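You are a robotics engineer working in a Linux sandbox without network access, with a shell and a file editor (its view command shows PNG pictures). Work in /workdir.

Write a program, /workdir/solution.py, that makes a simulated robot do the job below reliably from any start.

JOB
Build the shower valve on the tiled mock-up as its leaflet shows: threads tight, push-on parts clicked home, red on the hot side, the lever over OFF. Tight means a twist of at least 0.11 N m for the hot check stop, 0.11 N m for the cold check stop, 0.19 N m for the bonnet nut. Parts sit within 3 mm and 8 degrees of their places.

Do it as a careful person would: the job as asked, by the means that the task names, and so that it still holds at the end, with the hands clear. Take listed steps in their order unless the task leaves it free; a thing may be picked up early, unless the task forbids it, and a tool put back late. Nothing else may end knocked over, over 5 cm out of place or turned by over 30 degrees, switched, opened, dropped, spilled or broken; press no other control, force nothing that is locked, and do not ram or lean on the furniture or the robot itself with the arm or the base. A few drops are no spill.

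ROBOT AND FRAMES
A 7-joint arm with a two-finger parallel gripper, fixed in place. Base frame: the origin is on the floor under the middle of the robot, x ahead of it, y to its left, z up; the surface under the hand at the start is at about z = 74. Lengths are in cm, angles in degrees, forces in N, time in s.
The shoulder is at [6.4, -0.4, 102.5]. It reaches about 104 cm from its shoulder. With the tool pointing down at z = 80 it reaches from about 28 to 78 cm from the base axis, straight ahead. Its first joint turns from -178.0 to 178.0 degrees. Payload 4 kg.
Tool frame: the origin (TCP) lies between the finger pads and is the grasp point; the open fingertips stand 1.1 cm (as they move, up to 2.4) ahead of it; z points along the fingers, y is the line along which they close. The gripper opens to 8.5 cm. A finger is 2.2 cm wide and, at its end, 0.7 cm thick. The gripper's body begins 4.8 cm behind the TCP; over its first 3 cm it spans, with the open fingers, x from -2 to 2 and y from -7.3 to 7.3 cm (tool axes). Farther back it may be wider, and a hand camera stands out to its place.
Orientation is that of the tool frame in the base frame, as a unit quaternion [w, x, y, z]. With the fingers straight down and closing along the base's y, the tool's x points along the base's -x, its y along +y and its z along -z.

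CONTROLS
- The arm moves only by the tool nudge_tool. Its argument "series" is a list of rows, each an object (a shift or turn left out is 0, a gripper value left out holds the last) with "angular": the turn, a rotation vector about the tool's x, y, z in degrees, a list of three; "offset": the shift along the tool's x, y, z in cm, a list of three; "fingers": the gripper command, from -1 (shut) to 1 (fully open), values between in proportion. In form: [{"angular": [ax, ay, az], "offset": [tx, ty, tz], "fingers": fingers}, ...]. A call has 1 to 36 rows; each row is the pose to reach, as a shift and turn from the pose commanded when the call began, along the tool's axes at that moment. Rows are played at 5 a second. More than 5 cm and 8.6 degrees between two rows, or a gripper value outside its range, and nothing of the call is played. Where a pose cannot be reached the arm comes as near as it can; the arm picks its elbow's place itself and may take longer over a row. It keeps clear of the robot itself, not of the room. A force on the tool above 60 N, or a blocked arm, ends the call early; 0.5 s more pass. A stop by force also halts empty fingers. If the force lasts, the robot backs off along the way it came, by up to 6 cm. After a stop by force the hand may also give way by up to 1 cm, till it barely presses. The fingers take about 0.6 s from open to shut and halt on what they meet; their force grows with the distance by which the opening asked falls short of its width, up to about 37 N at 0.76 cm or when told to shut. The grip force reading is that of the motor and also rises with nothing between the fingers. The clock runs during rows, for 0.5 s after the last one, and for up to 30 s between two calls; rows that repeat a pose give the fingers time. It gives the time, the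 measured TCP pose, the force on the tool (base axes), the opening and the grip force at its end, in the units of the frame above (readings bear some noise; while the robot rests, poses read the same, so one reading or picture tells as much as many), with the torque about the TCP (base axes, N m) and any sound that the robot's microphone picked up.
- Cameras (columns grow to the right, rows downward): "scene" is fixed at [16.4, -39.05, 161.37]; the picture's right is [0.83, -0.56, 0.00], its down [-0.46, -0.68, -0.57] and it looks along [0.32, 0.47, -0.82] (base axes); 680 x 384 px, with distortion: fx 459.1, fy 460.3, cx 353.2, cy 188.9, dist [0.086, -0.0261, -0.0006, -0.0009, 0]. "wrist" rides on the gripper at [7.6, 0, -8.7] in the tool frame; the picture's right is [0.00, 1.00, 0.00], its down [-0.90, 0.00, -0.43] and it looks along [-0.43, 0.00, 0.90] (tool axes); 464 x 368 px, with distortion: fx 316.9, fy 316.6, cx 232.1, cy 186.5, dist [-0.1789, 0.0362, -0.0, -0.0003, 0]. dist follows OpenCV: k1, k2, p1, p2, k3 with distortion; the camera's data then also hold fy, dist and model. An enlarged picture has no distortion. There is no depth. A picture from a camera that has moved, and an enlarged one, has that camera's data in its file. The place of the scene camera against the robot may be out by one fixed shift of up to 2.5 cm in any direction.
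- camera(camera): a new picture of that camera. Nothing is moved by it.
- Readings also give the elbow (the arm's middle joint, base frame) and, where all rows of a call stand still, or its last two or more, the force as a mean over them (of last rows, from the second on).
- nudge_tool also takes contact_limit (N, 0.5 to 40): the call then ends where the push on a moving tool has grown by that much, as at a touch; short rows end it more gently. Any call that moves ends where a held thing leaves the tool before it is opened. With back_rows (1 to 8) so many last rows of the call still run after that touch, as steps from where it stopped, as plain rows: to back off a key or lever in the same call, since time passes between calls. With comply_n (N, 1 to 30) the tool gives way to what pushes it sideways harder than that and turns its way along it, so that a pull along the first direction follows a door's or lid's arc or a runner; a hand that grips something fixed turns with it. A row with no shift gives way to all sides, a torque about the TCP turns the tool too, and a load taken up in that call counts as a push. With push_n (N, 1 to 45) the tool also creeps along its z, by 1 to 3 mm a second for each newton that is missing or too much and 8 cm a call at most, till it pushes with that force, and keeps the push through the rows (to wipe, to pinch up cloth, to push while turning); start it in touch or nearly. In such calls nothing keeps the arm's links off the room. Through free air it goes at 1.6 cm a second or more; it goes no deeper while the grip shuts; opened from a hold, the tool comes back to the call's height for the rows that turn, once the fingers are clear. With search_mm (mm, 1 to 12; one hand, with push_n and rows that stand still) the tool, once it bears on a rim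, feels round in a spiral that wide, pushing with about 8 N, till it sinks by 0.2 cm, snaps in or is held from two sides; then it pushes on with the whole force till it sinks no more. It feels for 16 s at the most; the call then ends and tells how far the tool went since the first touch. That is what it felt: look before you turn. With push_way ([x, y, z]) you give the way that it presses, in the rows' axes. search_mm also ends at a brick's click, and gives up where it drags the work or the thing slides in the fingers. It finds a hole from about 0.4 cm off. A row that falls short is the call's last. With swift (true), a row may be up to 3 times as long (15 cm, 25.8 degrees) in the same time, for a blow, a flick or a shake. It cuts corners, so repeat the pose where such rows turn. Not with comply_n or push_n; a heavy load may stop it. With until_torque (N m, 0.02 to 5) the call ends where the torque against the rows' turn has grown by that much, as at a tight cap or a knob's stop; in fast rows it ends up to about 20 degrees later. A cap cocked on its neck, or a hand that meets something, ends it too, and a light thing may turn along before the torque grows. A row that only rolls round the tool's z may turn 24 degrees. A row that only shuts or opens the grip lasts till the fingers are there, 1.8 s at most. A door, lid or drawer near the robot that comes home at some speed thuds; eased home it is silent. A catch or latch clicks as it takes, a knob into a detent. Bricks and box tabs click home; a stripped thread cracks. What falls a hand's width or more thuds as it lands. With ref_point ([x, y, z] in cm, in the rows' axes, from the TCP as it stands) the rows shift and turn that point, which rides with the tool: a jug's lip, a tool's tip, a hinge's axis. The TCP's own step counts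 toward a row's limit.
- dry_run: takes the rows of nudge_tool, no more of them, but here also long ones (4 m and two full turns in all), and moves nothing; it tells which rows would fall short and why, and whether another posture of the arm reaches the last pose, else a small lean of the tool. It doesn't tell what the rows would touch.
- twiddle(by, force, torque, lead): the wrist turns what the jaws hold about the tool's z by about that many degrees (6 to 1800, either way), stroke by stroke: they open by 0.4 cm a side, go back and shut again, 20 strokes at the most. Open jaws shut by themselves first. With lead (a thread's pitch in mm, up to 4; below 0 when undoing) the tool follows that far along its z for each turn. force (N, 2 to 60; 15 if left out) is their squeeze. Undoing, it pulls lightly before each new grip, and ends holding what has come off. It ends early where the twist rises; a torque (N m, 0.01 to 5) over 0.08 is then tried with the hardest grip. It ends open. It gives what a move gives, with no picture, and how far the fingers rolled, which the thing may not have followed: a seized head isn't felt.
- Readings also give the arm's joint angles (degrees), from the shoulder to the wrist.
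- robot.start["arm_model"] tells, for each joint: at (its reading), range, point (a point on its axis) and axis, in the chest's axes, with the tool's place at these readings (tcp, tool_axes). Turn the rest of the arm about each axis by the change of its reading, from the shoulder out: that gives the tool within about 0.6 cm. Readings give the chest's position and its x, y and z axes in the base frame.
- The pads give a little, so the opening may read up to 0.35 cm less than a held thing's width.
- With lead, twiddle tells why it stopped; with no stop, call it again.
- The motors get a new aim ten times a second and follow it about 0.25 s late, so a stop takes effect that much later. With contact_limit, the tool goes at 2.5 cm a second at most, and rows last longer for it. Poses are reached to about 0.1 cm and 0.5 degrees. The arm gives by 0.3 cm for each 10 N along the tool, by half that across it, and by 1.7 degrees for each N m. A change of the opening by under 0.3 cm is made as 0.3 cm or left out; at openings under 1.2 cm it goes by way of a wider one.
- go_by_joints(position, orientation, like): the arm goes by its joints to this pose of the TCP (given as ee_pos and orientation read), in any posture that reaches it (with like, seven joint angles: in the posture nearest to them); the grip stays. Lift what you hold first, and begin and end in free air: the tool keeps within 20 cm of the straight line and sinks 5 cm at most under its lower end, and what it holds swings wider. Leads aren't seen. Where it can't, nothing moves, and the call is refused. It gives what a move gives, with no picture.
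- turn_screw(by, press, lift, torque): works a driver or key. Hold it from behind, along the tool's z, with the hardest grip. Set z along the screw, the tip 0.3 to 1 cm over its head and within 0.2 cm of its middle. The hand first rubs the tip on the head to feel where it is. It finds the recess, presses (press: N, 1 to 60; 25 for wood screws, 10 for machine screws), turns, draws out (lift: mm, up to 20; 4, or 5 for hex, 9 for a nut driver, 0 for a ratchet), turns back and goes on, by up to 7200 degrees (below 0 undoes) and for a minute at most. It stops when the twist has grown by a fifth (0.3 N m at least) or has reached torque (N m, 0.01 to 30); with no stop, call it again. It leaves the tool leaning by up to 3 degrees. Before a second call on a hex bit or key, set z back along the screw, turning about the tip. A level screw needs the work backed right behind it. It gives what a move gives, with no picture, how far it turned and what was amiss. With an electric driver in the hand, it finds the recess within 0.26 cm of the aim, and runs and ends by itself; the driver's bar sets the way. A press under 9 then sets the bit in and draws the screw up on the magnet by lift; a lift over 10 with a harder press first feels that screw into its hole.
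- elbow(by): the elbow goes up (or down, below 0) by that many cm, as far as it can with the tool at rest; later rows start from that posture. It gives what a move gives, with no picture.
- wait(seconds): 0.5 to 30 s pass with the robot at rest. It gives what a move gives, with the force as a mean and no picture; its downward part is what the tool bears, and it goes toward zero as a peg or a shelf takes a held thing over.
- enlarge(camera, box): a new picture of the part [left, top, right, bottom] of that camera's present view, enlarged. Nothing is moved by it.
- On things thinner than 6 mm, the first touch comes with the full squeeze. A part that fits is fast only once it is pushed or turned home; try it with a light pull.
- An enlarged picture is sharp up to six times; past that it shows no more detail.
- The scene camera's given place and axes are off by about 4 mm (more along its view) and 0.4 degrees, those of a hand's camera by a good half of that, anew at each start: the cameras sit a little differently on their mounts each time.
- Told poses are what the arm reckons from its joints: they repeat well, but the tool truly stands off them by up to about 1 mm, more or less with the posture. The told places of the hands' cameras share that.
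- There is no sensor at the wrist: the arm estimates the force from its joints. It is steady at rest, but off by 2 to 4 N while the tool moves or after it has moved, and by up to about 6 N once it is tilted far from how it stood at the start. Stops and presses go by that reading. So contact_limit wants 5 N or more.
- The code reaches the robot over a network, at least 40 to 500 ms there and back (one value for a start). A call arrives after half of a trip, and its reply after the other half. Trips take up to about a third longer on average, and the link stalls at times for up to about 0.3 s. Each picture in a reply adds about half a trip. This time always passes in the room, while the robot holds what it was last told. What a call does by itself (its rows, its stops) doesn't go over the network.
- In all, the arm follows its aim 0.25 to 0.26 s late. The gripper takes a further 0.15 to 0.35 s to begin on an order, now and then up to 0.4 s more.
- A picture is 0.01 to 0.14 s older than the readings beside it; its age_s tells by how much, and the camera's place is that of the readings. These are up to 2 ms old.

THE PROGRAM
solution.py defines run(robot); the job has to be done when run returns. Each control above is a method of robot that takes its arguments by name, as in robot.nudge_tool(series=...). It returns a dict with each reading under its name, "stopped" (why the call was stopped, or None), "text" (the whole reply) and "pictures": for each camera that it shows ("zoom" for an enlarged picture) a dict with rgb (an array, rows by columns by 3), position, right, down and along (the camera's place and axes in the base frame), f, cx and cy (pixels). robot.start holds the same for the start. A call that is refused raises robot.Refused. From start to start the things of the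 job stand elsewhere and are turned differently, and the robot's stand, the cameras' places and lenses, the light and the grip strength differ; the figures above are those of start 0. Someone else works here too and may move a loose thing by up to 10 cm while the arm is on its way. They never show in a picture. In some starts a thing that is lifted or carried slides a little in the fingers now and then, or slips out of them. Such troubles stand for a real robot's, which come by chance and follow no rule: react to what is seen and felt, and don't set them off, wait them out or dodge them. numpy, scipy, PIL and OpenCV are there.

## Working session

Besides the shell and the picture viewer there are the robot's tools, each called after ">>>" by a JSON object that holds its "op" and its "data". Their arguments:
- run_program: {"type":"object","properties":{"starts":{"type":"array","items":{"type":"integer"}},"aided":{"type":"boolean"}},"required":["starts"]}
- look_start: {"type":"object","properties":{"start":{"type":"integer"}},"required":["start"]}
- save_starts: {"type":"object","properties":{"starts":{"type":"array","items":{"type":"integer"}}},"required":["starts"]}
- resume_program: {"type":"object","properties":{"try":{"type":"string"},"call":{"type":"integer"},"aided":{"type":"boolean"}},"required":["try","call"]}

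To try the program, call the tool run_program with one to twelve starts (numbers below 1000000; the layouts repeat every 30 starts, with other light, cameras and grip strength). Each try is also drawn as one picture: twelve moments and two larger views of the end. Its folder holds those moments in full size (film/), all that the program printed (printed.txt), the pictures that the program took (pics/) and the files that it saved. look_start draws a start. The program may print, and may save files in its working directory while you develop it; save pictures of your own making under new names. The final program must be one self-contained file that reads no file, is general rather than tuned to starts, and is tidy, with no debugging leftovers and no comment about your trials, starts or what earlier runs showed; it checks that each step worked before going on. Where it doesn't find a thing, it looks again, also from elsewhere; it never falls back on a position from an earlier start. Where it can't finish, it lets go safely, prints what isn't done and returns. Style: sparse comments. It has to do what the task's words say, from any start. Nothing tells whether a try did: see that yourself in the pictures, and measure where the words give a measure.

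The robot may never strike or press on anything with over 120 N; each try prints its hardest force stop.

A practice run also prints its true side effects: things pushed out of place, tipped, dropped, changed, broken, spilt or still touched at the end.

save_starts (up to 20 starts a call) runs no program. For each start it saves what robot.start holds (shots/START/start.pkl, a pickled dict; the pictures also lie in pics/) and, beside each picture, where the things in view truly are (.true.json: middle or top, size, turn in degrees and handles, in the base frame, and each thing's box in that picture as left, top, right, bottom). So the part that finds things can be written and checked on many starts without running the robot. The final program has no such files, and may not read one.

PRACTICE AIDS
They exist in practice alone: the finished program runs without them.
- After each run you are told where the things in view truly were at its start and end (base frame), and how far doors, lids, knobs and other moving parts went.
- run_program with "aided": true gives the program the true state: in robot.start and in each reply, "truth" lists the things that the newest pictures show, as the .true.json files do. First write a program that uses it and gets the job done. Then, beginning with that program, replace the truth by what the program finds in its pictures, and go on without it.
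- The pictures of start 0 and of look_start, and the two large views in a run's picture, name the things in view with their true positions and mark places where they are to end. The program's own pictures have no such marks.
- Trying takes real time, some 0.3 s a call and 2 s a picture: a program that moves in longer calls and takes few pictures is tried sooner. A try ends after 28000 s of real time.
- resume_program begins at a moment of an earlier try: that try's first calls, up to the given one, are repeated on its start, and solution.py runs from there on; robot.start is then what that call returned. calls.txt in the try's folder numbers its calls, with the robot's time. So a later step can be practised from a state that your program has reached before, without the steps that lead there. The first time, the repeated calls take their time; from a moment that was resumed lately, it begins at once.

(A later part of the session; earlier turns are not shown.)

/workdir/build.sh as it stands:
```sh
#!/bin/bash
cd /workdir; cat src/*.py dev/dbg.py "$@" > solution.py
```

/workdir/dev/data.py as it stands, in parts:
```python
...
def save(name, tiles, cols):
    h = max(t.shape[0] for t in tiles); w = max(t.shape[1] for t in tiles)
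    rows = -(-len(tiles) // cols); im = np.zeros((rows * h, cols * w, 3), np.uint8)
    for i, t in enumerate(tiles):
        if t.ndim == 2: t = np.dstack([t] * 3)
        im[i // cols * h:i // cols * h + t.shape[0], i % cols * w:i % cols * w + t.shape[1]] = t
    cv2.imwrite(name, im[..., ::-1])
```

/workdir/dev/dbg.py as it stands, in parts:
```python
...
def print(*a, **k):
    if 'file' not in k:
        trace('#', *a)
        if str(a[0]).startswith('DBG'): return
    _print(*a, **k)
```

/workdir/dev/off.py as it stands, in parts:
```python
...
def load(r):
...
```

View /workdir/start0/pics/000_scene.png

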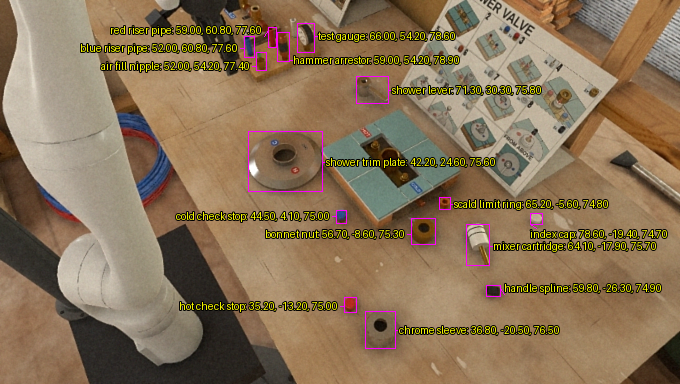

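>>> {"op": "run_program", "data": {"starts": [39,40,44,47,49], "aided": false}}

```text
start 39: the program ran to its end; ended at 1012 s after 421 calls; force stops 0; side effects: none; picture: runs/029_start39/film.png
truly, at the start (base frame, cm): scald limit ring middle [47.2, -24.8, 74.8], turned 83.0 degrees; chrome sleeve middle [55.4, -37.6, 76.5], turned 166.0 degrees; shower trim plate middle [52.2, 17.7, 75.6], turned 31.0 degrees; hot check stop middle [73.9, -13.1, 75.0], turned 95.0 degrees; cold check stop middle [77.6, -31.0, 75.0], turned 119.0 degrees; mixer cartridge middle [33.8, -8.6, 75.7], turned -152.0 degrees; bonnet nut middle [62.8, -26.6, 75.3], turned 76.0 degrees; handle spline middle [68.2, -35.7, 74.9], turned 14.0 degrees; shower lever middle [82.5, 26.5, 75.8], turned -48.0 degrees; index cap middle [36.3, -36.7, 74.7], turned 16.0 degrees; air fill nipple middle [52.0, 44.2, 77.4], turned -90.0 degrees; hammer arrestor middle [59.0, 44.2, 78.9], turned -90.0 degrees
truly, at the end (base frame, cm): chrome sleeve middle [60.0, -2.0, 82.1], turned 161.0 degrees; shower trim plate middle [60.0, -2.1, 81.4], turned -90.0 degrees; shower lever middle [56.8, -2.0, 86.6], turned -91.0 degrees; index cap middle [60.0, -2.0, 88.6], turned 66.0 degrees
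The valve is built.

start 40: the program ran to its end; ended at 1092 s after 471 calls; force stops 0; side effects: none; picture: runs/029_start40/film.png
truly, at the start (base frame, cm): scald limit ring middle [71.9, -19.2, 74.8], turned 35.0 degrees; chrome sleeve middle [67.0, -25.5, 76.5], turned -173.0 degrees; shower trim plate middle [56.7, 24.9, 75.6], turned -145.0 degrees; hot check stop middle [43.5, -15.7, 75.0], turned -143.0 degrees; cold check stop middle [72.7, -39.1, 75.0], turned 55.0 degrees; mixer cartridge middle [46.7, -0.6, 75.7], turned -78.0 degrees; bonnet nut middle [56.8, -16.7, 75.3], turned -157.0 degrees; handle spline middle [52.1, -24.3, 74.9], turned 111.0 degrees; shower lever middle [81.5, 30.5, 75.8], turned 143.0 degrees; index cap middle [65.7, -32.6, 74.7], turned -20.0 degrees
truly, at the end (base frame, cm): chrome sleeve middle [60.0, -2.0, 82.1], turned 162.0 degrees; shower trim plate middle [60.0, -2.0, 81.4], turned -89.0 degrees; shower lever middle [56.7, -2.1, 86.6], turned -89.0 degrees; index cap middle [60.0, -2.0, 88.6], turned 10.0 degrees
mixer cartridge: the fingers met something on their way down
The valve is built.

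start 44: the program ran to its end; ended at 1138 s after 476 calls; force stops 0; side effects: none; picture: runs/029_start44/film.png
truly, at the start (base frame, cm): scald limit ring middle [74.5, 11.6, 74.8], turned 164.0 degrees; chrome sleeve middle [72.7, -5.5, 76.5], turned -163.0 degrees; shower trim plate middle [61.2, 33.8, 75.6], turned -175.0 degrees; hot check stop middle [53.6, -8.9, 75.0], turned -176.0 degrees; cold check stop middle [72.0, -16.0, 75.0], turned -43.0 degrees; mixer cartridge middle [57.6, -17.3, 75.7], turned -16.0 degrees; bonnet nut middle [53.9, -32.8, 75.3], turned -132.0 degrees; handle spline middle [76.2, -24.8, 74.9], turned -111.0 degrees; shower lever middle [43.6, 17.2, 75.8], turned -100.0 degrees; index cap middle [40.3, -5.1, 74.7], turned 19.0 degrees
truly, at the end (base frame, cm): chrome sleeve middle [60.0, 8.1, 82.1], turned -98.0 degrees; shower trim plate middle [60.0, 8.0, 81.4], turned -90.0 degrees; shower lever middle [56.8, 8.0, 86.6], turned -89.0 degrees; index cap middle [60.0, 8.0, 88.7], turned 31.0 degrees
bonnet nut: it is not where it was
bonnet nut: the part slipped out of the fingers
The valve is built.

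start 47: the program ran to its end; ended at 966 s after 416 calls; force stops 0; side effects: none; picture: runs/029_start47/film.png
truly, at the start (base frame, cm): scald limit ring middle [79.5, -36.1, 74.8], turned 117.0 degrees; chrome sleeve middle [66.8, -26.5, 76.5], turned 95.0 degrees; shower trim plate middle [39.4, 19.4, 75.6], turned -91.0 degrees; hot check stop middle [64.8, -9.2, 75.0], turned -144.0 degrees; cold check stop middle [45.9, -16.8, 75.0], turned 81.0 degrees; mixer cartridge middle [52.4, -28.1, 75.7], turned -80.0 degrees; bonnet nut middle [41.1, 0.0, 75.3], turned 142.0 degrees; handle spline middle [59.2, -22.2, 74.9], turned -119.0 degrees; shower lever middle [61.0, 27.2, 75.8], turned 166.0 degrees; index cap middle [65.8, -14.9, 74.7], turned 6.0 degrees
truly, at the end (base frame, cm): chrome sleeve middle [60.1, 3.0, 82.1], turned 161.0 degrees; shower trim plate middle [60.1, 3.0, 81.4], turned -89.0 degrees; shower lever middle [56.8, 3.1, 86.6], turned -91.0 degrees; index cap middle [60.0, 3.0, 88.6], turned 16.0 degrees
The valve is built.

start 49: the program ran to its end; ended at 1098 s after 479 calls; force stops 0; side effects: none; picture: runs/029_start49/film.png
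truly, at the start (base frame, cm): scald limit ring middle [56.6, -33.0, 74.8], turned -59.0 degrees; chrome sleeve middle [72.7, -5.5, 76.5], turned -23.0 degrees; shower trim plate middle [43.2, 34.6, 75.6], turned -160.0 degrees; hot check stop middle [65.6, -10.0, 75.0], turned 107.0 degrees; cold check stop middle [57.8, -19.0, 75.0], turned 39.0 degrees; mixer cartridge middle [63.8, -25.6, 75.7], turned 88.0 degrees; bonnet nut middle [71.6, -15.7, 75.3], turned -92.0 degrees; handle spline middle [36.5, 0.4, 74.9], turned 133.0 degrees; shower lever middle [66.3, 37.5, 75.8], turned 123.0 degrees; index cap middle [57.6, -9.9, 74.7], turned -156.0 degrees
truly, at the end (base frame, cm): chrome sleeve middle [60.1, 8.0, 82.1], turned 41.0 degrees; shower trim plate middle [60.1, 8.0, 81.4], turned -90.0 degrees; shower lever middle [56.8, 8.0, 86.6], turned -90.0 degrees; index cap middle [60.0, 8.0, 88.6], turned -146.0 degrees
mixer cartridge: the part slipped out of the fingers
mixer cartridge: the part slipped out of the fingers
bonnet nut: the part slipped out of the fingers
The valve is built.
```

View /workdir/runs/029_start49/film.png

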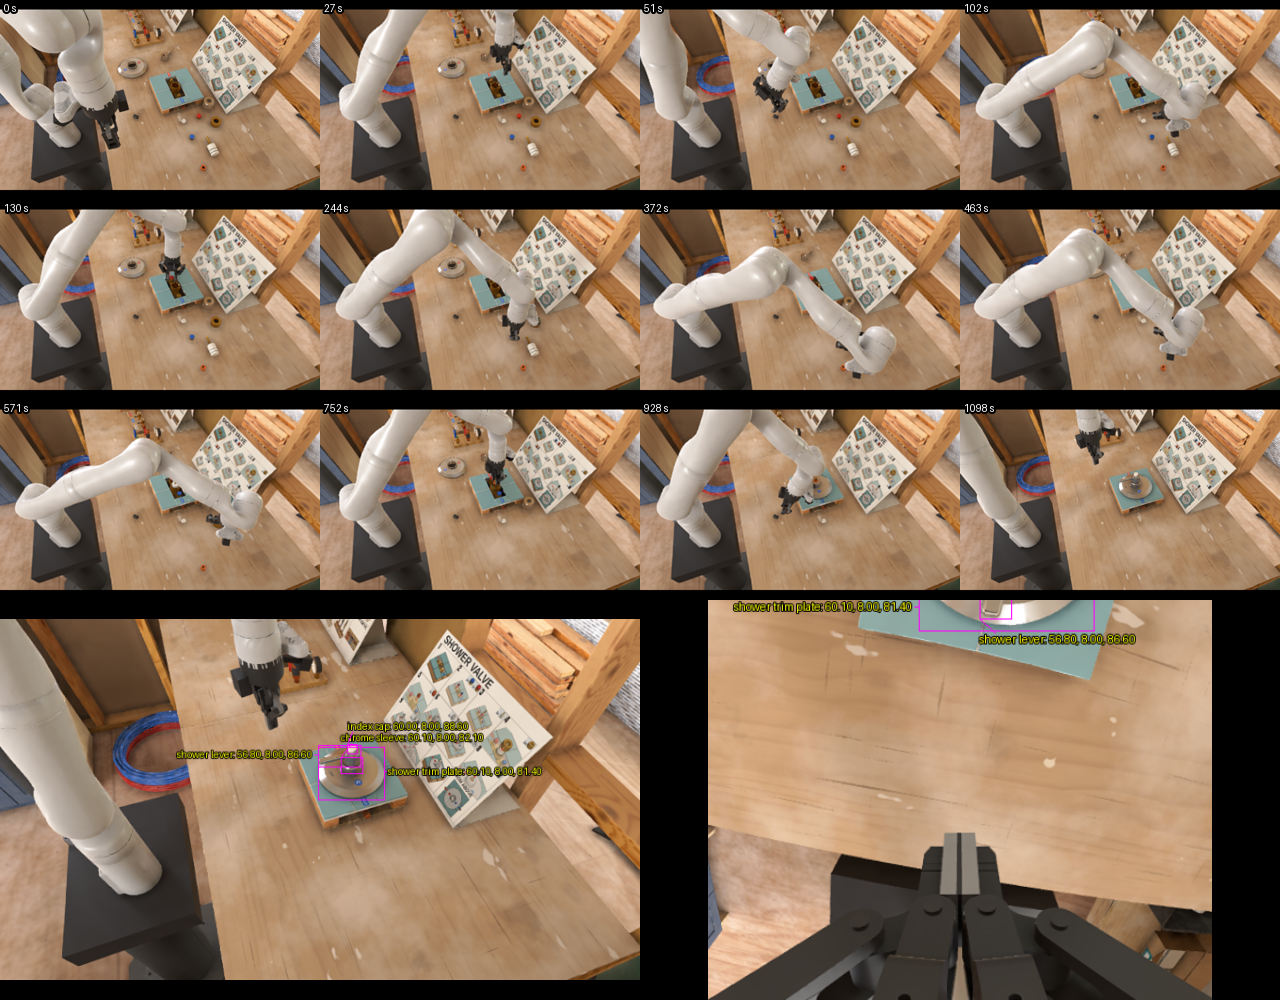

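```bash
cd /workdir; ls runs/029_start49; grep -n "twiddle" runs/029_start49/calls.txt | cut -c1-300; cat runs/029_start49/printed.txt; head -20 runs/029_start49/calls.txt | cut -c1-200
```

```text
calls.txt
film
film.png
pics
printed.txt
solution.py
65:65 193.7 s twiddle
66:66 218.2 s twiddle
98:98 328.1 s twiddle
99:99 352.3 s twiddle
248:248 674.8 s twiddle
249:249 701.6 s twiddle
mixer cartridge: the part slipped out of the fingers
mixer cartridge: the part slipped out of the fingers
bonnet nut: the part slipped out of the fingers
The valve is built.
1 4.0 s nudge_tool
2 7.0 s nudge_tool
3 8.3 s elbow
4 11.7 s nudge_tool
5 13.3 s elbow
6 13.4 s camera
7 15.7 s nudge_tool
8 15.8 s camera
9 17.7 s nudge_tool
10 17.8 s camera
11 20.1 s nudge_tool
12 20.2 s camera
13 23.9 s nudge_tool
14 24.1 s camera
15 26.6 s nudge_tool
16 26.7 s camera
17 29.2 s nudge_tool
18 29.3 s camera
19 33.0 s nudge_tool
20 33.1 s camera
```

>>> {"op": "run_program", "data": {"starts": [20,21,22,23,24,25,26,27,28,29], "aided": false}}

```text
start 20: the program ran to its end; ended at 1198 s after 447 calls; force stops 0; side effects: none; picture: runs/030_start20/film.png
truly, at the start (base frame, cm): scald limit ring middle [68.6, -6.7, 74.8], turned 123.0 degrees; chrome sleeve middle [56.1, -15.7, 76.5], turned 24.0 degrees; shower trim plate middle [65.4, 37.5, 75.6], turned 67.0 degrees; hot check stop middle [46.9, 26.7, 75.0], turned 56.0 degrees; cold check stop middle [69.8, -17.7, 75.0], turned 43.0 degrees; mixer cartridge middle [68.7, -34.4, 75.7], turned 135.0 degrees; bonnet nut middle [55.1, -25.9, 75.3], turned -175.0 degrees; handle spline middle [62.9, -14.6, 74.9], turned -51.0 degrees; shower lever middle [73.6, 9.0, 75.8], turned -11.0 degrees; index cap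 middle [73.6, -0.9, 74.7], turned 158.0 degrees; air fill nipple middle [52.0, 54.2, 77.4], turned -90.0 degrees; hammer arrestor middle [59.0, 54.2, 78.9], turned -90.0 degrees
truly, at the end (base frame, cm): chrome sleeve middle [60.0, 7.9, 82.1], turned 107.0 degrees; shower trim plate middle [60.0, 7.9, 81.4], turned -90.0 degrees; shower lever middle [56.8, 8.2, 86.6], turned -94.0 degrees; index cap middle [60.0, 8.0, 88.6], turned 178.0 degrees
mixer cartridge: the part slipped out of the fingers
chrome sleeve: it is not where it was
The valve is built.

start 21: the program ran to its end; ended at 1165 s after 452 calls; force stops 0; side effects: none; picture: runs/030_start21/film.png
truly, at the start (base frame, cm): scald limit ring middle [47.9, 20.0, 74.8], turned 171.0 degrees; chrome sleeve middle [39.1, 22.3, 76.5], turned -176.0 degrees; shower trim plate middle [53.1, 55.1, 75.6], turned 134.0 degrees; hot check stop middle [62.1, 13.3, 75.0], turned -101.0 degrees; cold check stop middle [67.6, 10.7, 75.0], turned 100.0 degrees; mixer cartridge middle [51.8, -2.0, 75.7], turned 171.0 degrees; bonnet nut middle [62.8, -1.9, 75.3], turned 157.0 degrees; handle spline middle [49.4, 15.1, 74.9], turned -78.0 degrees; shower lever middle [69.8, 50.1, 75.8], turned 14.0 degrees
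truly, at the end (base frame, cm): chrome sleeve middle [60.0, 28.0, 82.1], turned -161.0 degrees; shower trim plate middle [60.1, 28.0, 81.4], turned -90.0 degrees; shower lever middle [56.8, 28.0, 86.6], turned -90.0 degrees; index cap middle [60.0, 28.0, 88.6], turned -14.0 degrees
scald limit ring: it is not where it was
The valve is built.

start 22: the program ran to its end; ended at 1541 s after 591 calls; force stops 0; side effects: none; picture: runs/030_start22/film.png
truly, at the start (base frame, cm): scald limit ring middle [26.4, -53.3, 74.8], turned 54.0 degrees; chrome sleeve middle [35.6, -22.2, 76.5], turned 96.0 degrees; shower trim plate middle [57.4, -17.8, 75.6], turned 29.0 degrees; hot check stop middle [35.1, -52.4, 75.0], turned -142.0 degrees; cold check stop middle [15.6, -39.7, 75.0], turned 57.0 degrees; mixer cartridge middle [26.3, -62.4, 75.7], turned 134.0 degrees; bonnet nut middle [36.2, -61.8, 75.3], turned -147.0 degrees; handle spline middle [39.7, -46.6, 74.9], turned -112.0 degrees; shower lever middle [78.6, -24.1, 75.8], turned 75.0 degrees; index cap middle [30.4, -76.8, 74.7], turned -82.0 degrees; blue pex stub middle [-19.8, -71.8, 88.8], turned 140.0 degrees
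truly, at the end (base frame, cm): chrome sleeve middle [51.7, -40.3, 82.1], turned 91.0 degrees; shower trim plate middle [51.7, -40.4, 81.4], turned -135.0 degrees; shower lever middle [49.4, -38.0, 86.6], turned -135.0 degrees; index cap middle [51.6, -40.3, 88.6], turned -27.0 degrees
handle spline: the part slipped out of the fingers
lever: the part slipped out of the fingers
The valve is built.

start 23: the program ran to its end; ended at 989 s after 420 calls; force stops 0; side effects: none; picture: runs/030_start23/film.png
truly, at the start (base frame, cm): scald limit ring middle [35.2, -33.6, 74.8], turned 131.0 degrees; chrome sleeve middle [46.1, -63.5, 76.5], turned 36.0 degrees; shower trim plate middle [68.1, -16.1, 75.6], turned 171.0 degrees; hot check stop middle [14.6, -37.1, 75.0], turned -169.0 degrees; cold check stop middle [25.4, -52.6, 75.0], turned 114.0 degrees; mixer cartridge middle [30.1, -72.5, 75.7], turned 54.0 degrees; bonnet nut middle [37.8, -48.6, 75.3], turned 58.0 degrees; handle spline middle [28.6, -58.2, 74.9], turned -64.0 degrees; shower lever middle [73.6, -33.6, 75.8], turned 127.0 degrees; index cap middle [26.7, -68.6, 74.7], turned -143.0 degrees; air fill nipple middle [78.6, -2.0, 77.4], turned -135.0 degrees; hammer arrestor middle [83.6, -6.9, 78.9], turned -135.0 degrees
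truly, at the end (base frame, cm): chrome sleeve middle [51.6, -40.3, 82.1], turned 81.0 degrees; shower trim plate middle [51.7, -40.3, 81.4], turned -135.0 degrees; shower lever middle [49.3, -38.0, 86.6], turned -135.0 degrees; index cap middle [51.6, -40.3, 88.6], turned -119.0 degrees
trim plate: the part slipped out of the fingers
The valve is built.

start 24: the program ran to its end; ended at 1167 s after 453 calls; force stops 0; side effects: none; picture: runs/030_start24/film.png
truly, at the start (base frame, cm): scald limit ring middle [69.0, -27.5, 74.8], turned 171.0 degrees; chrome sleeve middle [42.2, -28.4, 76.5], turned 82.0 degrees; shower trim plate middle [55.4, 23.0, 75.6], turned -73.0 degrees; hot check stop middle [69.0, -12.9, 75.0], turned -140.0 degrees; cold check stop middle [73.9, -11.5, 75.0], turned 7.0 degrees; mixer cartridge middle [52.1, -20.2, 75.7], turned -32.0 degrees; bonnet nut middle [62.3, -34.7, 75.3], turned 86.0 degrees; handle spline middle [73.3, -19.8, 74.9], turned -143.0 degrees; shower lever middle [74.6, 25.2, 75.8], turned 10.0 degrees; index cap middle [43.8, -12.4, 74.7], turned 31.0 degrees; air fill nipple middle [57.0, 49.2, 77.4], turned -90.0 degrees; hammer arrestor middle [64.0, 49.2, 78.9], turned -90.0 degrees; blue riser pipe middle [57.0, 55.8, 77.6], turned -90.0 degrees
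truly, at the end (base frame, cm): chrome sleeve middle [65.0, 3.0, 82.1], turned 180.0 degrees; shower trim plate middle [65.1, 3.0, 81.4], turned -90.0 degrees; shower lever middle [61.8, 3.0, 86.6], turned -91.0 degrees; index cap middle [65.0, 3.0, 88.6], turned 52.0 degrees
chrome sleeve: the part slipped out of the fingers
trim plate: the part slipped out of the fingers
The valve is built.

start 25: the program ran to its end; ended at 1024 s after 431 calls; force stops 0; side effects: none; picture: runs/030_start25/film.png
truly, at the start (base frame, cm): scald limit ring middle [60.6, 9.4, 74.8], turned -143.0 degrees; chrome sleeve middle [48.0, -12.8, 76.5], turned 139.0 degrees; shower trim plate middle [60.1, 44.3, 75.6], turned 91.0 degrees; hot check stop middle [47.0, 25.7, 75.0], turned 163.0 degrees; cold check stop middle [77.2, -6.4, 75.0], turned -74.0 degrees; mixer cartridge middle [60.0, -5.6, 75.7], turned -121.0 degrees; bonnet nut middle [71.6, -5.3, 75.3], turned 13.0 degrees; handle spline middle [43.0, 9.6, 74.9], turned 31.0 degrees; shower lever middle [74.4, 43.9, 75.8], turned 174.0 degrees; index cap middle [73.1, 2.6, 74.7], turned -13.0 degrees
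truly, at the end (base frame, cm): chrome sleeve middle [65.0, 23.0, 82.1], turned -155.0 degrees; shower trim plate middle [64.9, 23.0, 81.4], turned -90.0 degrees; shower lever middle [61.8, 23.0, 86.6], turned -90.0 degrees; index cap middle [65.0, 23.0, 88.6], turned -14.0 degrees
The valve is built.

start 26: the program ran to its end; ended at 1113 s after 462 calls; force stops 0; side effects: none; picture: runs/030_start26/film.png
truly, at the start (base frame, cm): scald limit ring middle [53.1, -28.0, 74.8], turned 84.0 degrees; chrome sleeve middle [74.0, -7.1, 76.5], turned -48.0 degrees; shower trim plate middle [50.1, 21.1, 75.6], turned 23.0 degrees; hot check stop middle [59.0, 7.1, 75.0], turned -5.0 degrees; cold check stop middle [47.9, -38.3, 75.0], turned 94.0 degrees; mixer cartridge middle [58.3, -42.0, 75.7], turned 11.0 degrees; bonnet nut middle [42.5, -24.2, 75.3], turned 179.0 degrees; handle spline middle [60.0, -27.5, 74.9], turned 98.0 degrees; shower lever middle [71.8, 21.1, 75.8], turned 62.0 degrees; index cap middle [47.4, -13.2, 74.7], turned 54.0 degrees; air fill nipple middle [52.0, 39.2, 77.4], turned -90.0 degrees; hammer arrestor middle [59.0, 39.2, 78.9], turned -90.0 degrees; blue riser pipe middle [52.0, 45.8, 77.6], turned -90.0 degrees; test gauge middle [66.0, 39.2, 78.6], turned -90.0 degrees; red riser pipe middle [59.0, 45.8, 77.6], turned -90.0 degrees
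truly, at the end (base frame, cm): chrome sleeve middle [60.0, -7.1, 82.1], turned -73.0 degrees; shower trim plate middle [60.0, -7.1, 81.4], turned -90.0 degrees; shower lever middle [56.7, -7.0, 86.6], turned -90.0 degrees; index cap middle [60.0, -7.0, 88.6], turned -124.0 degrees
chrome sleeve: it is not where it was
index cap: it is not where it was
The valve is built.

start 27: the program ran to its end; ended at 973 s after 392 calls; force stops 0; side effects: none; picture: runs/030_start27/film.png
truly, at the start (base frame, cm): scald limit ring middle [69.8, -4.4, 74.8], turned -64.0 degrees; chrome sleeve middle [73.9, 2.5, 76.5], turned -78.0 degrees; shower trim plate middle [58.4, 33.9, 75.6], turned -39.0 degrees; hot check stop middle [44.0, 17.5, 75.0], turned 58.0 degrees; cold check stop middle [67.2, -25.2, 75.0], turned -84.0 degrees; mixer cartridge middle [59.1, -22.5, 75.7], turned -78.0 degrees; bonnet nut middle [63.6, -13.8, 75.3], turned -89.0 degrees; handle spline middle [72.2, -8.9, 74.9], turned -114.0 degrees; shower lever middle [75.2, 36.6, 75.8], turned 8.0 degrees; index cap middle [45.3, 9.9, 74.7], turned -172.0 degrees; air fill nipple middle [52.0, 54.2, 77.4], turned -90.0 degrees; hammer arrestor middle [59.0, 54.2, 78.9], turned -90.0 degrees
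truly, at the end (base frame, cm): chrome sleeve middle [60.1, 8.0, 82.1], turned -33.0 degrees; shower trim plate middle [60.1, 8.0, 81.4], turned -90.0 degrees; shower lever middle [56.8, 8.2, 86.6], turned -93.0 degrees; index cap middle [60.0, 8.0, 88.6], turned 179.0 degrees
The valve is built.

start 28: the program ran to its end; ended at 1131 s after 462 calls; force stops 0; side effects: none; picture: runs/030_start28/film.png
truly, at the start (base frame, cm): scald limit ring middle [30.6, -39.7, 74.8], turned 54.0 degrees; chrome sleeve middle [55.0, -62.3, 76.5], turned -38.0 degrees; shower trim plate middle [57.6, -9.2, 75.6], turned -1.0 degrees; hot check stop middle [42.1, -61.3, 75.0], turned 147.0 degrees; cold check stop middle [47.2, -60.6, 75.0], turned -38.0 degrees; mixer cartridge middle [29.9, -57.9, 75.7], turned 120.0 degrees; bonnet nut middle [41.5, -50.3, 75.3], turned 54.0 degrees; handle spline middle [35.3, -46.5, 74.9], turned 156.0 degrees; shower lever middle [43.5, -27.3, 75.8], turned -75.0 degrees; index cap middle [37.1, -38.5, 74.7], turned -154.0 degrees; blue pex stub middle [-16.3, -68.3, 88.8], turned 140.0 degrees
truly, at the end (base frame, cm): chrome sleeve middle [55.1, -36.8, 82.1], turned -33.0 degrees; shower trim plate middle [55.2, -36.8, 81.4], turned -136.0 degrees; shower lever middle [53.0, -34.4, 86.6], turned -137.0 degrees; index cap middle [55.2, -36.8, 88.6], turned 151.0 degrees
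cold check stop: the part slipped out of the fingers
The valve is built.

start 29: the program ran to its end; ended at 1035 s after 421 calls; force stops 0; side effects: none; picture: runs/030_start29/film.png
truly, at the start (base frame, cm): scald limit ring middle [55.7, 5.0, 74.8], turned -167.0 degrees; chrome sleeve middle [46.2, 8.2, 76.5], turned 54.0 degrees; shower trim plate middle [50.4, 42.7, 75.6], turned 37.0 degrees; hot check stop middle [63.7, -3.3, 75.0], turned -161.0 degrees; cold check stop middle [58.2, -2.8, 75.0], turned -39.0 degrees; mixer cartridge middle [33.8, 5.4, 75.7], turned 90.0 degrees; bonnet nut middle [60.8, -12.3, 75.3], turned -143.0 degrees; handle spline middle [60.3, 3.1, 74.9], turned -56.0 degrees; shower lever middle [66.8, 38.8, 75.8], turned 178.0 degrees; index cap middle [53.1, -3.8, 74.7], turned 107.0 degrees
truly, at the end (base frame, cm): chrome sleeve middle [60.0, 18.0, 82.1], turned 89.0 degrees; shower trim plate middle [60.1, 17.9, 81.4], turned -91.0 degrees; shower lever middle [56.8, 18.0, 86.6], turned -90.0 degrees; index cap middle [60.0, 18.0, 88.6], turned 107.0 degrees
The valve is built.
```

```bash
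cd /workdir; ls runs/030_start20/film; ls runs/030_start20/pics | tail -50; tail -75 runs/030_start20/calls.txt | tr '\n' ';'
```

```text
00_0s.png
01_26s.png
02_52s.png
03_114s.png
04_145s.png
05_256s.png
06_369s.png
07_462s.png
08_573s.png
09_822s.png
10_1014s.png
11_1198s.png
299_zoom.json
299_zoom.png
300_zoom.json
300_zoom.png
301_zoom.json
301_zoom.png
304_zoom.json
304_zoom.png
306_zoom.json
306_zoom.png
309_zoom.json
309_zoom.png
317_zoom.json
317_zoom.png
340_zoom.json
340_zoom.png
342_zoom.json
342_zoom.png
346_zoom.json
346_zoom.png
358_zoom.json
358_zoom.png
366_zoom.json
366_zoom.png
382_zoom.json
382_zoom.png
385_zoom.json
385_zoom.png
389_zoom.json
389_zoom.png
400_zoom.json
400_zoom.png
421_zoom.json
421_zoom.png
423_zoom.json
423_zoom.png
428_zoom.json
428_zoom.png
435_zoom.json
435_zoom.png
445_zoom.json
445_zoom.png
462_zoom.json
462_zoom.png
464_zoom.json
464_zoom.png
467_zoom.json
467_zoom.png
476_zoom.json
476_zoom.png
373 1045.0 s nudge_tool;374 1046.1 s nudge_tool;375 1048.1 s nudge_tool;376 1050.7 s nudge_tool;377 1053.5 s nudge_tool;378 1057.1 s elbow;379 1057.5 s enlarge;380 1063.8 s nudge_tool;381 1064.2 s enlarge;382 1075.1 s nudge_tool;383 1077.8 s nudge_tool;384 1080.7 s nudge_tool;385 1081.2 s enlarge;386 1083.7 s nudge_tool;387 1086.4 s nudge_tool;388 1087.8 s nudge_tool;389 1089.8 s nudge_tool;390 1091.8 s nudge_tool;391 1095.7 s nudge_tool;392 1096.2 s enlarge;393 1099.0 s nudge_tool;394 1100.3 s nudge_tool;395 1101.7 s nudge_tool;396 1105.3 s nudge_tool;397 1106.6 s nudge_tool;398 1108.8 s nudge_tool;399 1110.5 s nudge_tool;400 1112.3 s nudge_tool;401 1115.1 s nudge_tool;402 1115.5 s enlarge;403 1118.3 s nudge_tool;404 1120.3 s nudge_tool;405 1121.6 s nudge_tool;406 1123.0 s nudge_tool;407 1124.3 s nudge_tool;408 1126.4 s nudge_tool;409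 1127.9 s nudge_tool;410 1129.9 s nudge_tool;411 1131.8 s nudge_tool;412 1133.8 s nudge_tool;413 1135.1 s nudge_tool;414 1136.2 s nudge_tool;415 1137.4 s nudge_tool;416 1139.2 s nudge_tool;417 1141.7 s nudge_tool;418 1142.2 s enlarge;419 1147.8 s nudge_tool;420 1148.2 s enlarge;421 1152.0 s nudge_tool;422 1156.1 s nudge_tool;423 1156.6 s enlarge;424 1158.5 s nudge_tool;425 1159.8 s nudge_tool;426 1161.2 s nudge_tool;427 1162.9 s nudge_tool;428 1164.2 s nudge_tool;429 1165.8 s nudge_tool;430 1167.7 s nudge_tool;431 1171.7 s nudge_tool;432 1172.1 s enlarge;433 1174.6 s nudge_tool;434 1176.9 s nudge_tool;435 1178.2 s nudge_tool;436 1180.2 s nudge_tool;437 1181.5 s nudge_tool;438 1183.0 s nudge_tool;439 1184.5 s nudge_tool;440 1185.8 s nudge_tool;441 1187.9 s nudge_tool;442 1189.5 s nudge_tool;443 1191.4 s nudge_tool;444 1192.8 s nudge_tool;445 1193.9 s nudge_tool;446 1195.1 s nudge_tool;447 1197.8 s nudge_tool;
```

```bash
cd /workdir; cat > dev/mt.py <<'E'
import sys, glob
from PIL import Image, ImageDraw
cols, w = int(sys.argv[1]), int(sys.argv[2])
files = sys.argv[3:]
ims = []
for f in files:
    im = Image.open(f).convert("RGB"); h = int(w * im.height / im.width)
    im = im.resize((w, h), Image.LANCZOS)
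    ImageDraw.Draw(im).text((3, 3), f.replace("runs/", "").replace("pics/", "").replace("_zoom.png", ""), fill=(255, 255, 0))
    ims.append(im)
H = max(i.height for i in ims); rows = -(-len(ims) // cols)
m = Image.new("RGB", (cols * w, rows * H))
for k, im in enumerate(ims): m.paste(im, (k % cols * w, k // cols * H))
m.save("pics/m.png")
E
P=runs/030_start20/pics; Q=runs/030_start27/pics; ls $Q/*.png | tail -9 | tr '\n' ' '; python3 dev/mt.py 4 400 $P/421_zoom.png $P/428_zoom.png $P/435_zoom.png $P/445_zoom.png $(ls $Q/*.png | tail -9 | sed -n '1p;3p;4p;5p') $P/476_zoom.png $(ls $Q/*.png | tail -1)
```

```text
runs/030_start27/pics/354_zoom.png runs/030_start27/pics/357_zoom.png runs/030_start27/pics/361_zoom.png runs/030_start27/pics/371_zoom.png runs/030_start27/pics/378_zoom.png runs/030_start27/pics/394_zoom.png runs/030_start27/pics/397_zoom.png runs/030_start27/pics/402_zoom.png runs/030_start27/pics/412_zoom.png 
```

View /workdir/pics/m.png

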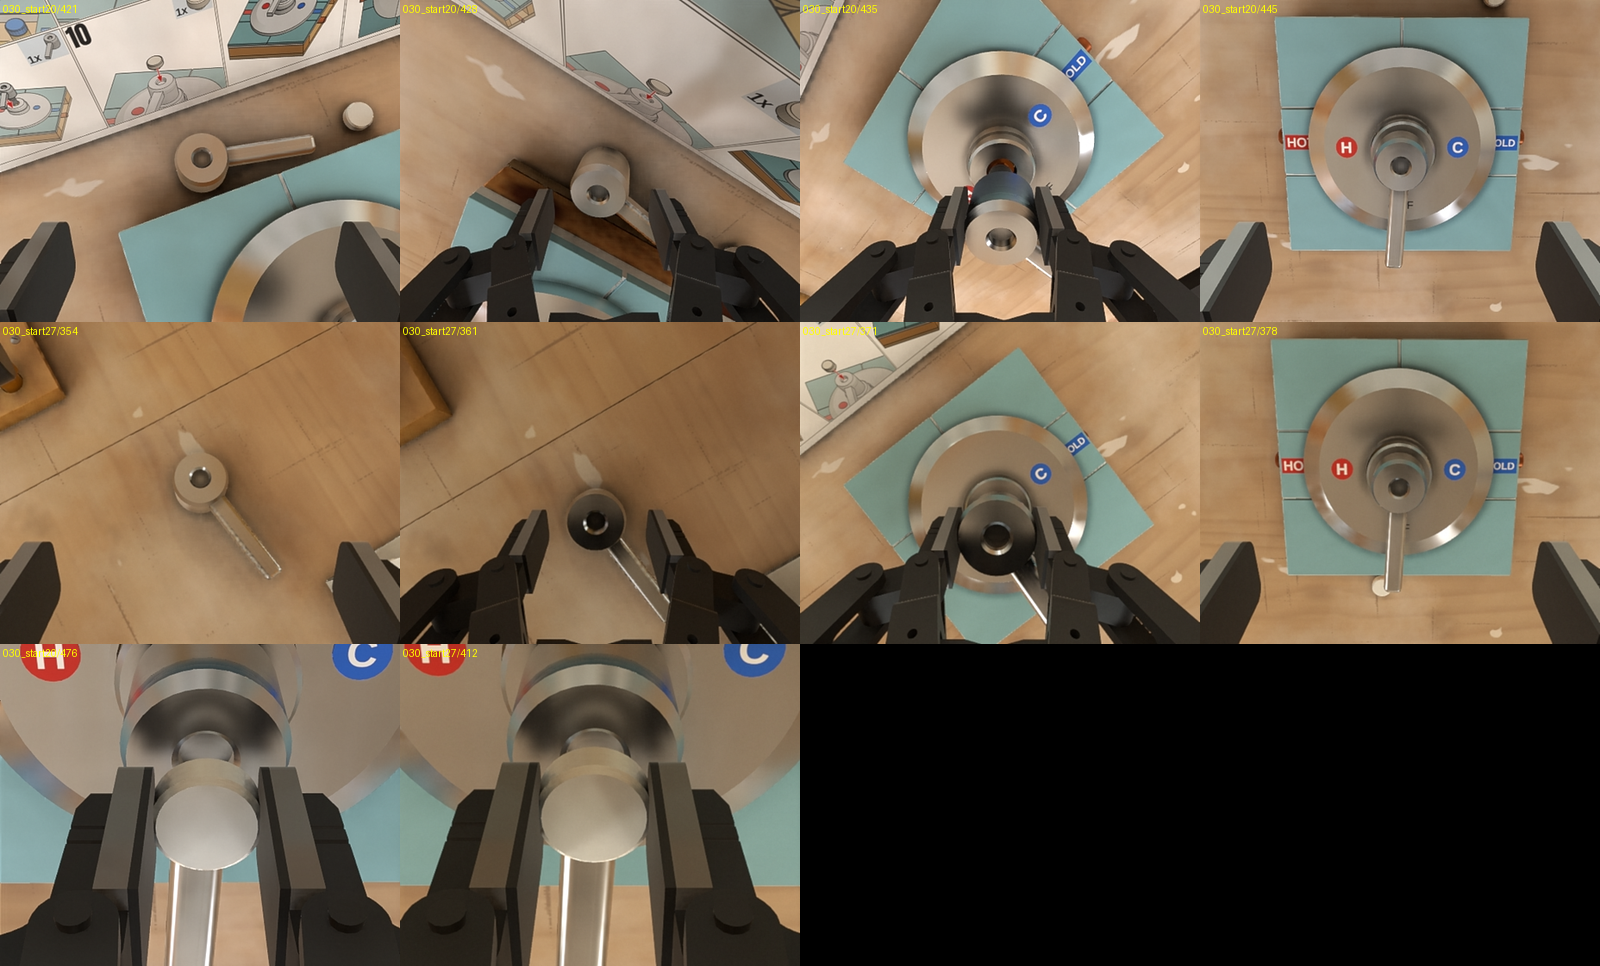

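```bash
cd /workdir; cat runs/030_start20/pics/445_zoom.json; echo; cat > dev/hid.py <<'E'
import sys, glob, json, numpy as np
mid = dict(a.split("=") for a in sys.argv[2:])
for s, xy in mid.items():
    c = np.array([*map(float, xy.split(",")), 82.])
    out = []
    for f in sorted(glob.glob(f"runs/{sys.argv[1]}_start{s}/pics/*_zoom.json")):
        j = json.load(open(f)); o, a = np.array(j["position"]), np.array(j["along"])
        d = c - o; off = np.linalg.norm(d - (d @ a) * a)
        if np.linalg.norm(d[:2]) < 16 and off < 8: out.append(f.split("/")[-1][:3])
    print(s, " ".join(out))
E
python3 dev/hid.py 030 20=60,8 21=60,28 22=51.7,-40.3 23=51.7,-40.3 24=65,3 25=65,23 26=60,-7 27=60,8 28=55.2,-36.8 29=60,18
```

```text
{"position": [66.92, 8.13, 115.23], "right": [0.0039, -1.0, 0.0014], "down": [-0.97, -0.0035, 0.243], "along": [-0.243, -0.0023, -0.97], "f": 451.0, "cx": 232.7, "cy": 187.6, "age_s": 0.035}
20 077 117 186 228 263 317 358 366 400 435 445 476
21 076 114 163 198 257 296 341 344 355 399 442 451 481
22 075 117 163 207 247 280 282 321 323 333 391 464 583 590 622
23 068 110 153 189 227 264 320 322 332 363 402 410 439
24 071 112 156 197 236 298 352 362 394 433 441 475
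25 064 110 147 187 221 258 290 332 341 413 423 452
26 066 114 158 196 198 238 281 313 322 350 384 426 435 482
27 068 106 145 182 221 254 293 295 304 371 378 412
28 067 166 218 255 293 334 369 371 380 407 448 450 457 487
29 072 109 148 186 225 259 297 305 360 405 413 445
```

```bash
cd /workdir; f() { echo runs/030_start$1/pics/$2_zoom.png; }; python3 dev/mt.py 5 380 $(f 20 317) $(f 21 296) $(f 22 282) $(f 23 264) $(f 24 298) $(f 25 258) $(f 26 313) $(f 27 254) $(f 28 334) $(f 29 259) $(f 20 366) $(f 21 355) $(f 22 333) $(f 23 332) $(f 24 362) $(f 25 341) $(f 26 350) $(f 27 304) $(f 28 380) $(f 29 305); cp pics/m.png pics/m1.png; python3 dev/mt.py 5 400 $(for s in 20 21 22 23 24 25 26 27 28 29; do ls runs/030_start$s/film/05_*; done) $(for s in 20 21 22 23 24 25 26 27 28 29; do ls runs/030_start$s/film/11_*; done)
```

```text
(no output)
```

View /workdir/pics/m1.png

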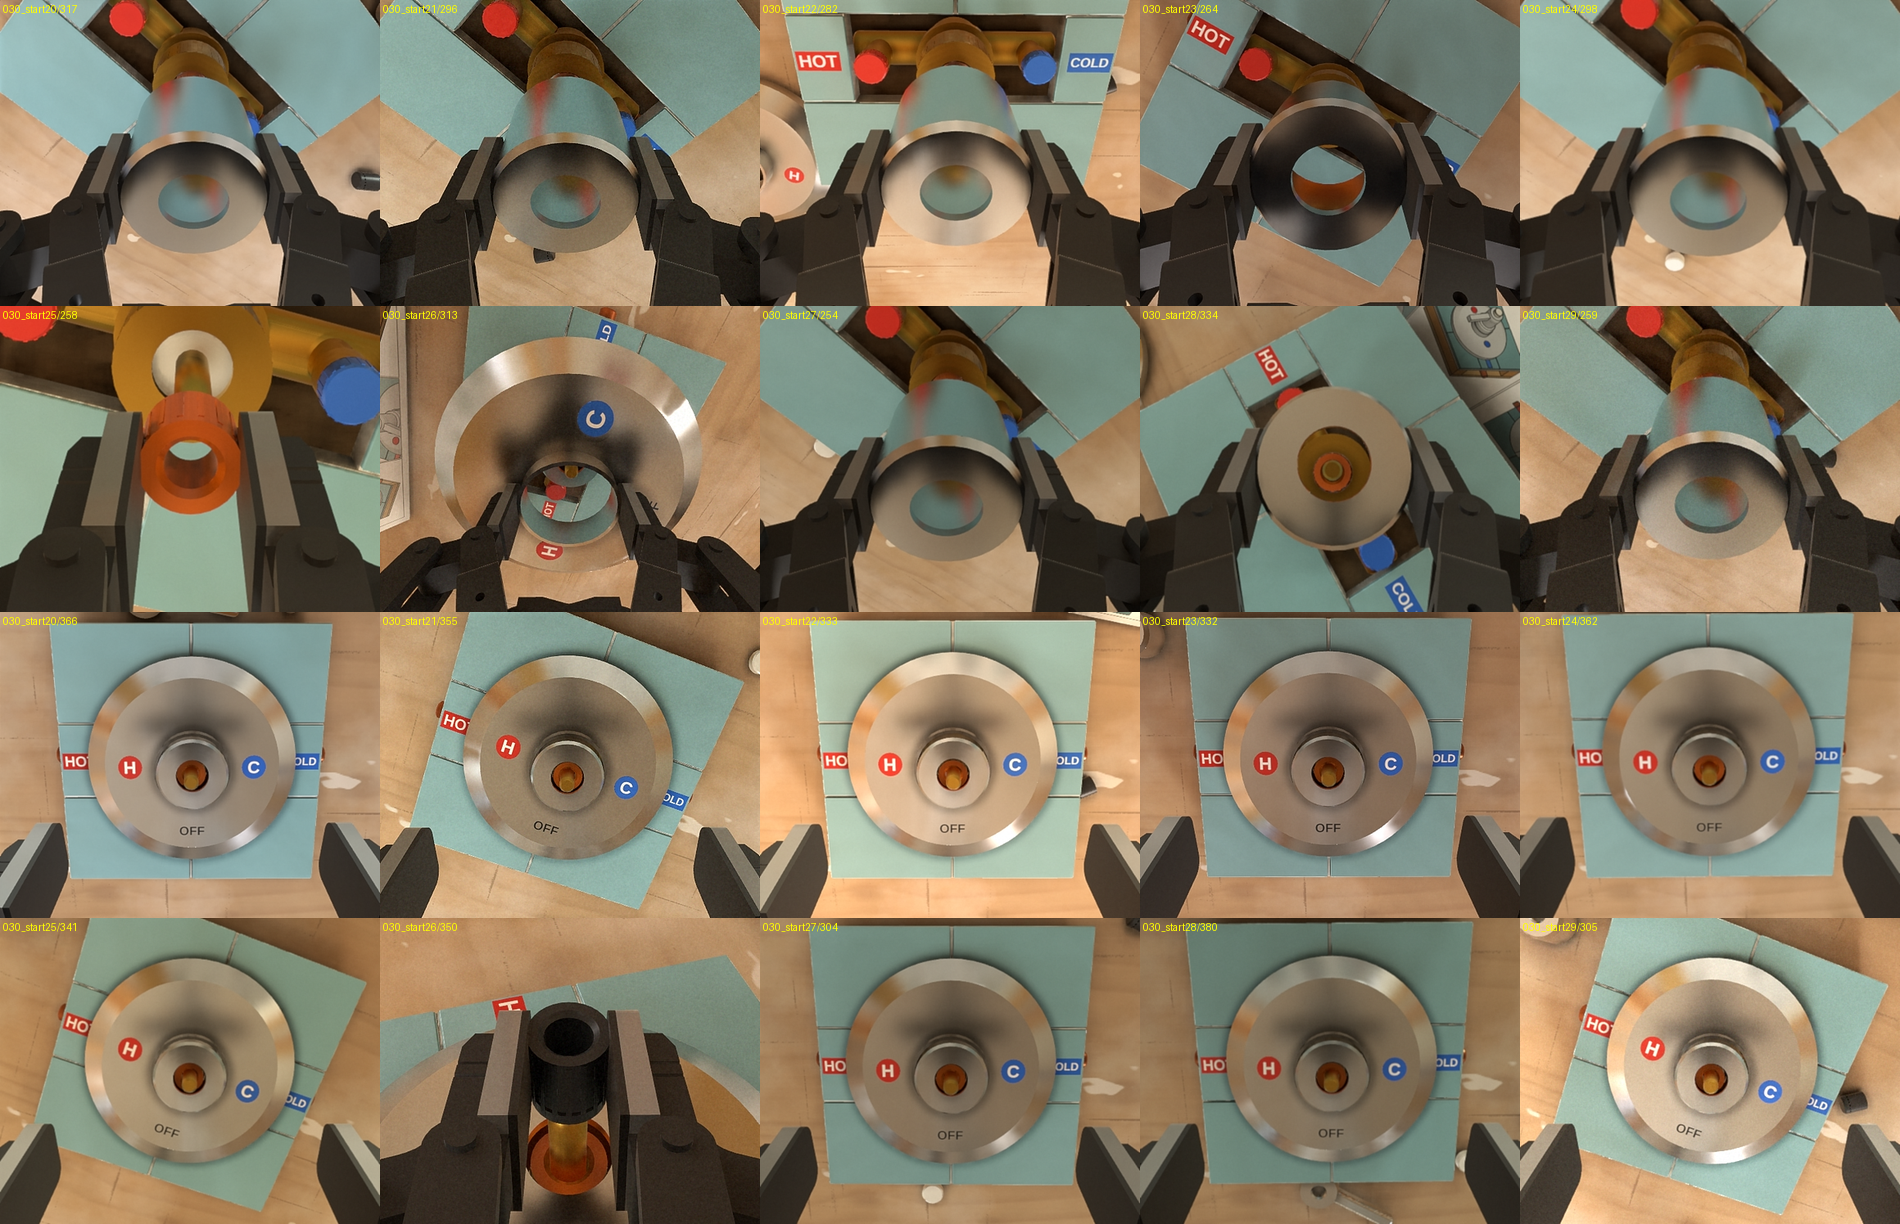

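View /workdir/pics/m.png

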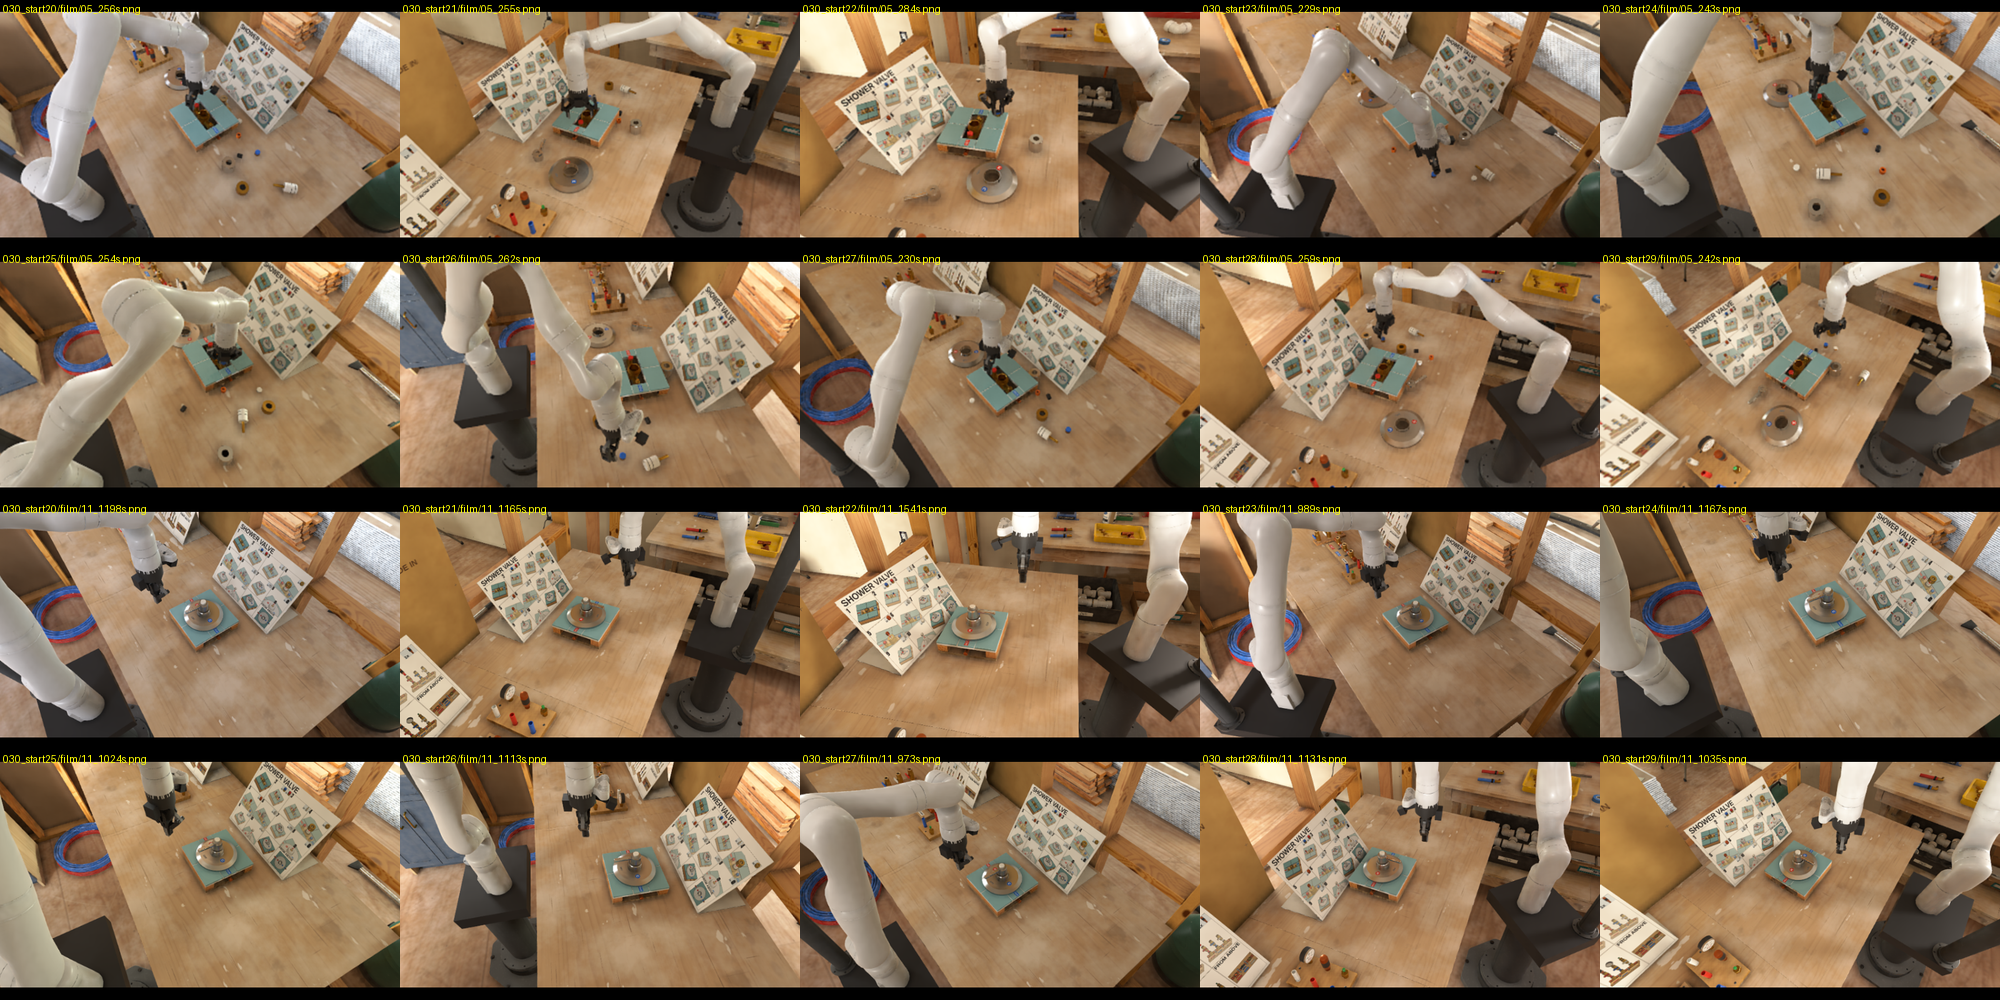

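```bash
cd /workdir; ./build.sh; grep -n "def log_held" -A22 dev/dbg.py
```

```text
30:def log_held(held, view, *fits):
31-    for f in fits:
32-        with open('fits.pkl', 'ab') as g: pickle.dump((len(LOG['views']) - 1, 'held', f.kind.name, f.p, f.R, f.score), g)
33-    t = true_of(held.kind)
34-    trace('* held', held.kind.name, *[f"{f.score:.2f}/{f.evidence:.1f} d {(f.middle - held.middle).round(2)} w {rotvec(f.R @ held.R.T).round(1)}" for f in fits], 'at', fits[0].out_of(*view.tool).middle.round(2), '| true', t and (t['centre'], t['yaw'], t['tilt']))
35-class Spy:
36-    def __init__(s, robot): s._r = robot; s.start = robot.start; s.Refused = robot.Refused; s._note(robot.start)
37-    def _note(s, r):
38-        LAST['truth'] = r.get('truth')
39-        for t in r.get('truth') or []: LAST.setdefault('all', {})[t['name']] = t
40-    def __getattr__(s, n):
41-        f = getattr(s._r, n)
42-        def g(**k):
43-            r = f(**k)
44-            if r.get('pictures'): s._note(r)
45-            return r
46-        return g
47-_print = print
48-def print(*a, **k):
49-    if 'file' not in k:
50-        trace('#', *a)
51-        if str(a[0]).startswith('DBG'): return
52-    _print(*a, **k)
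```

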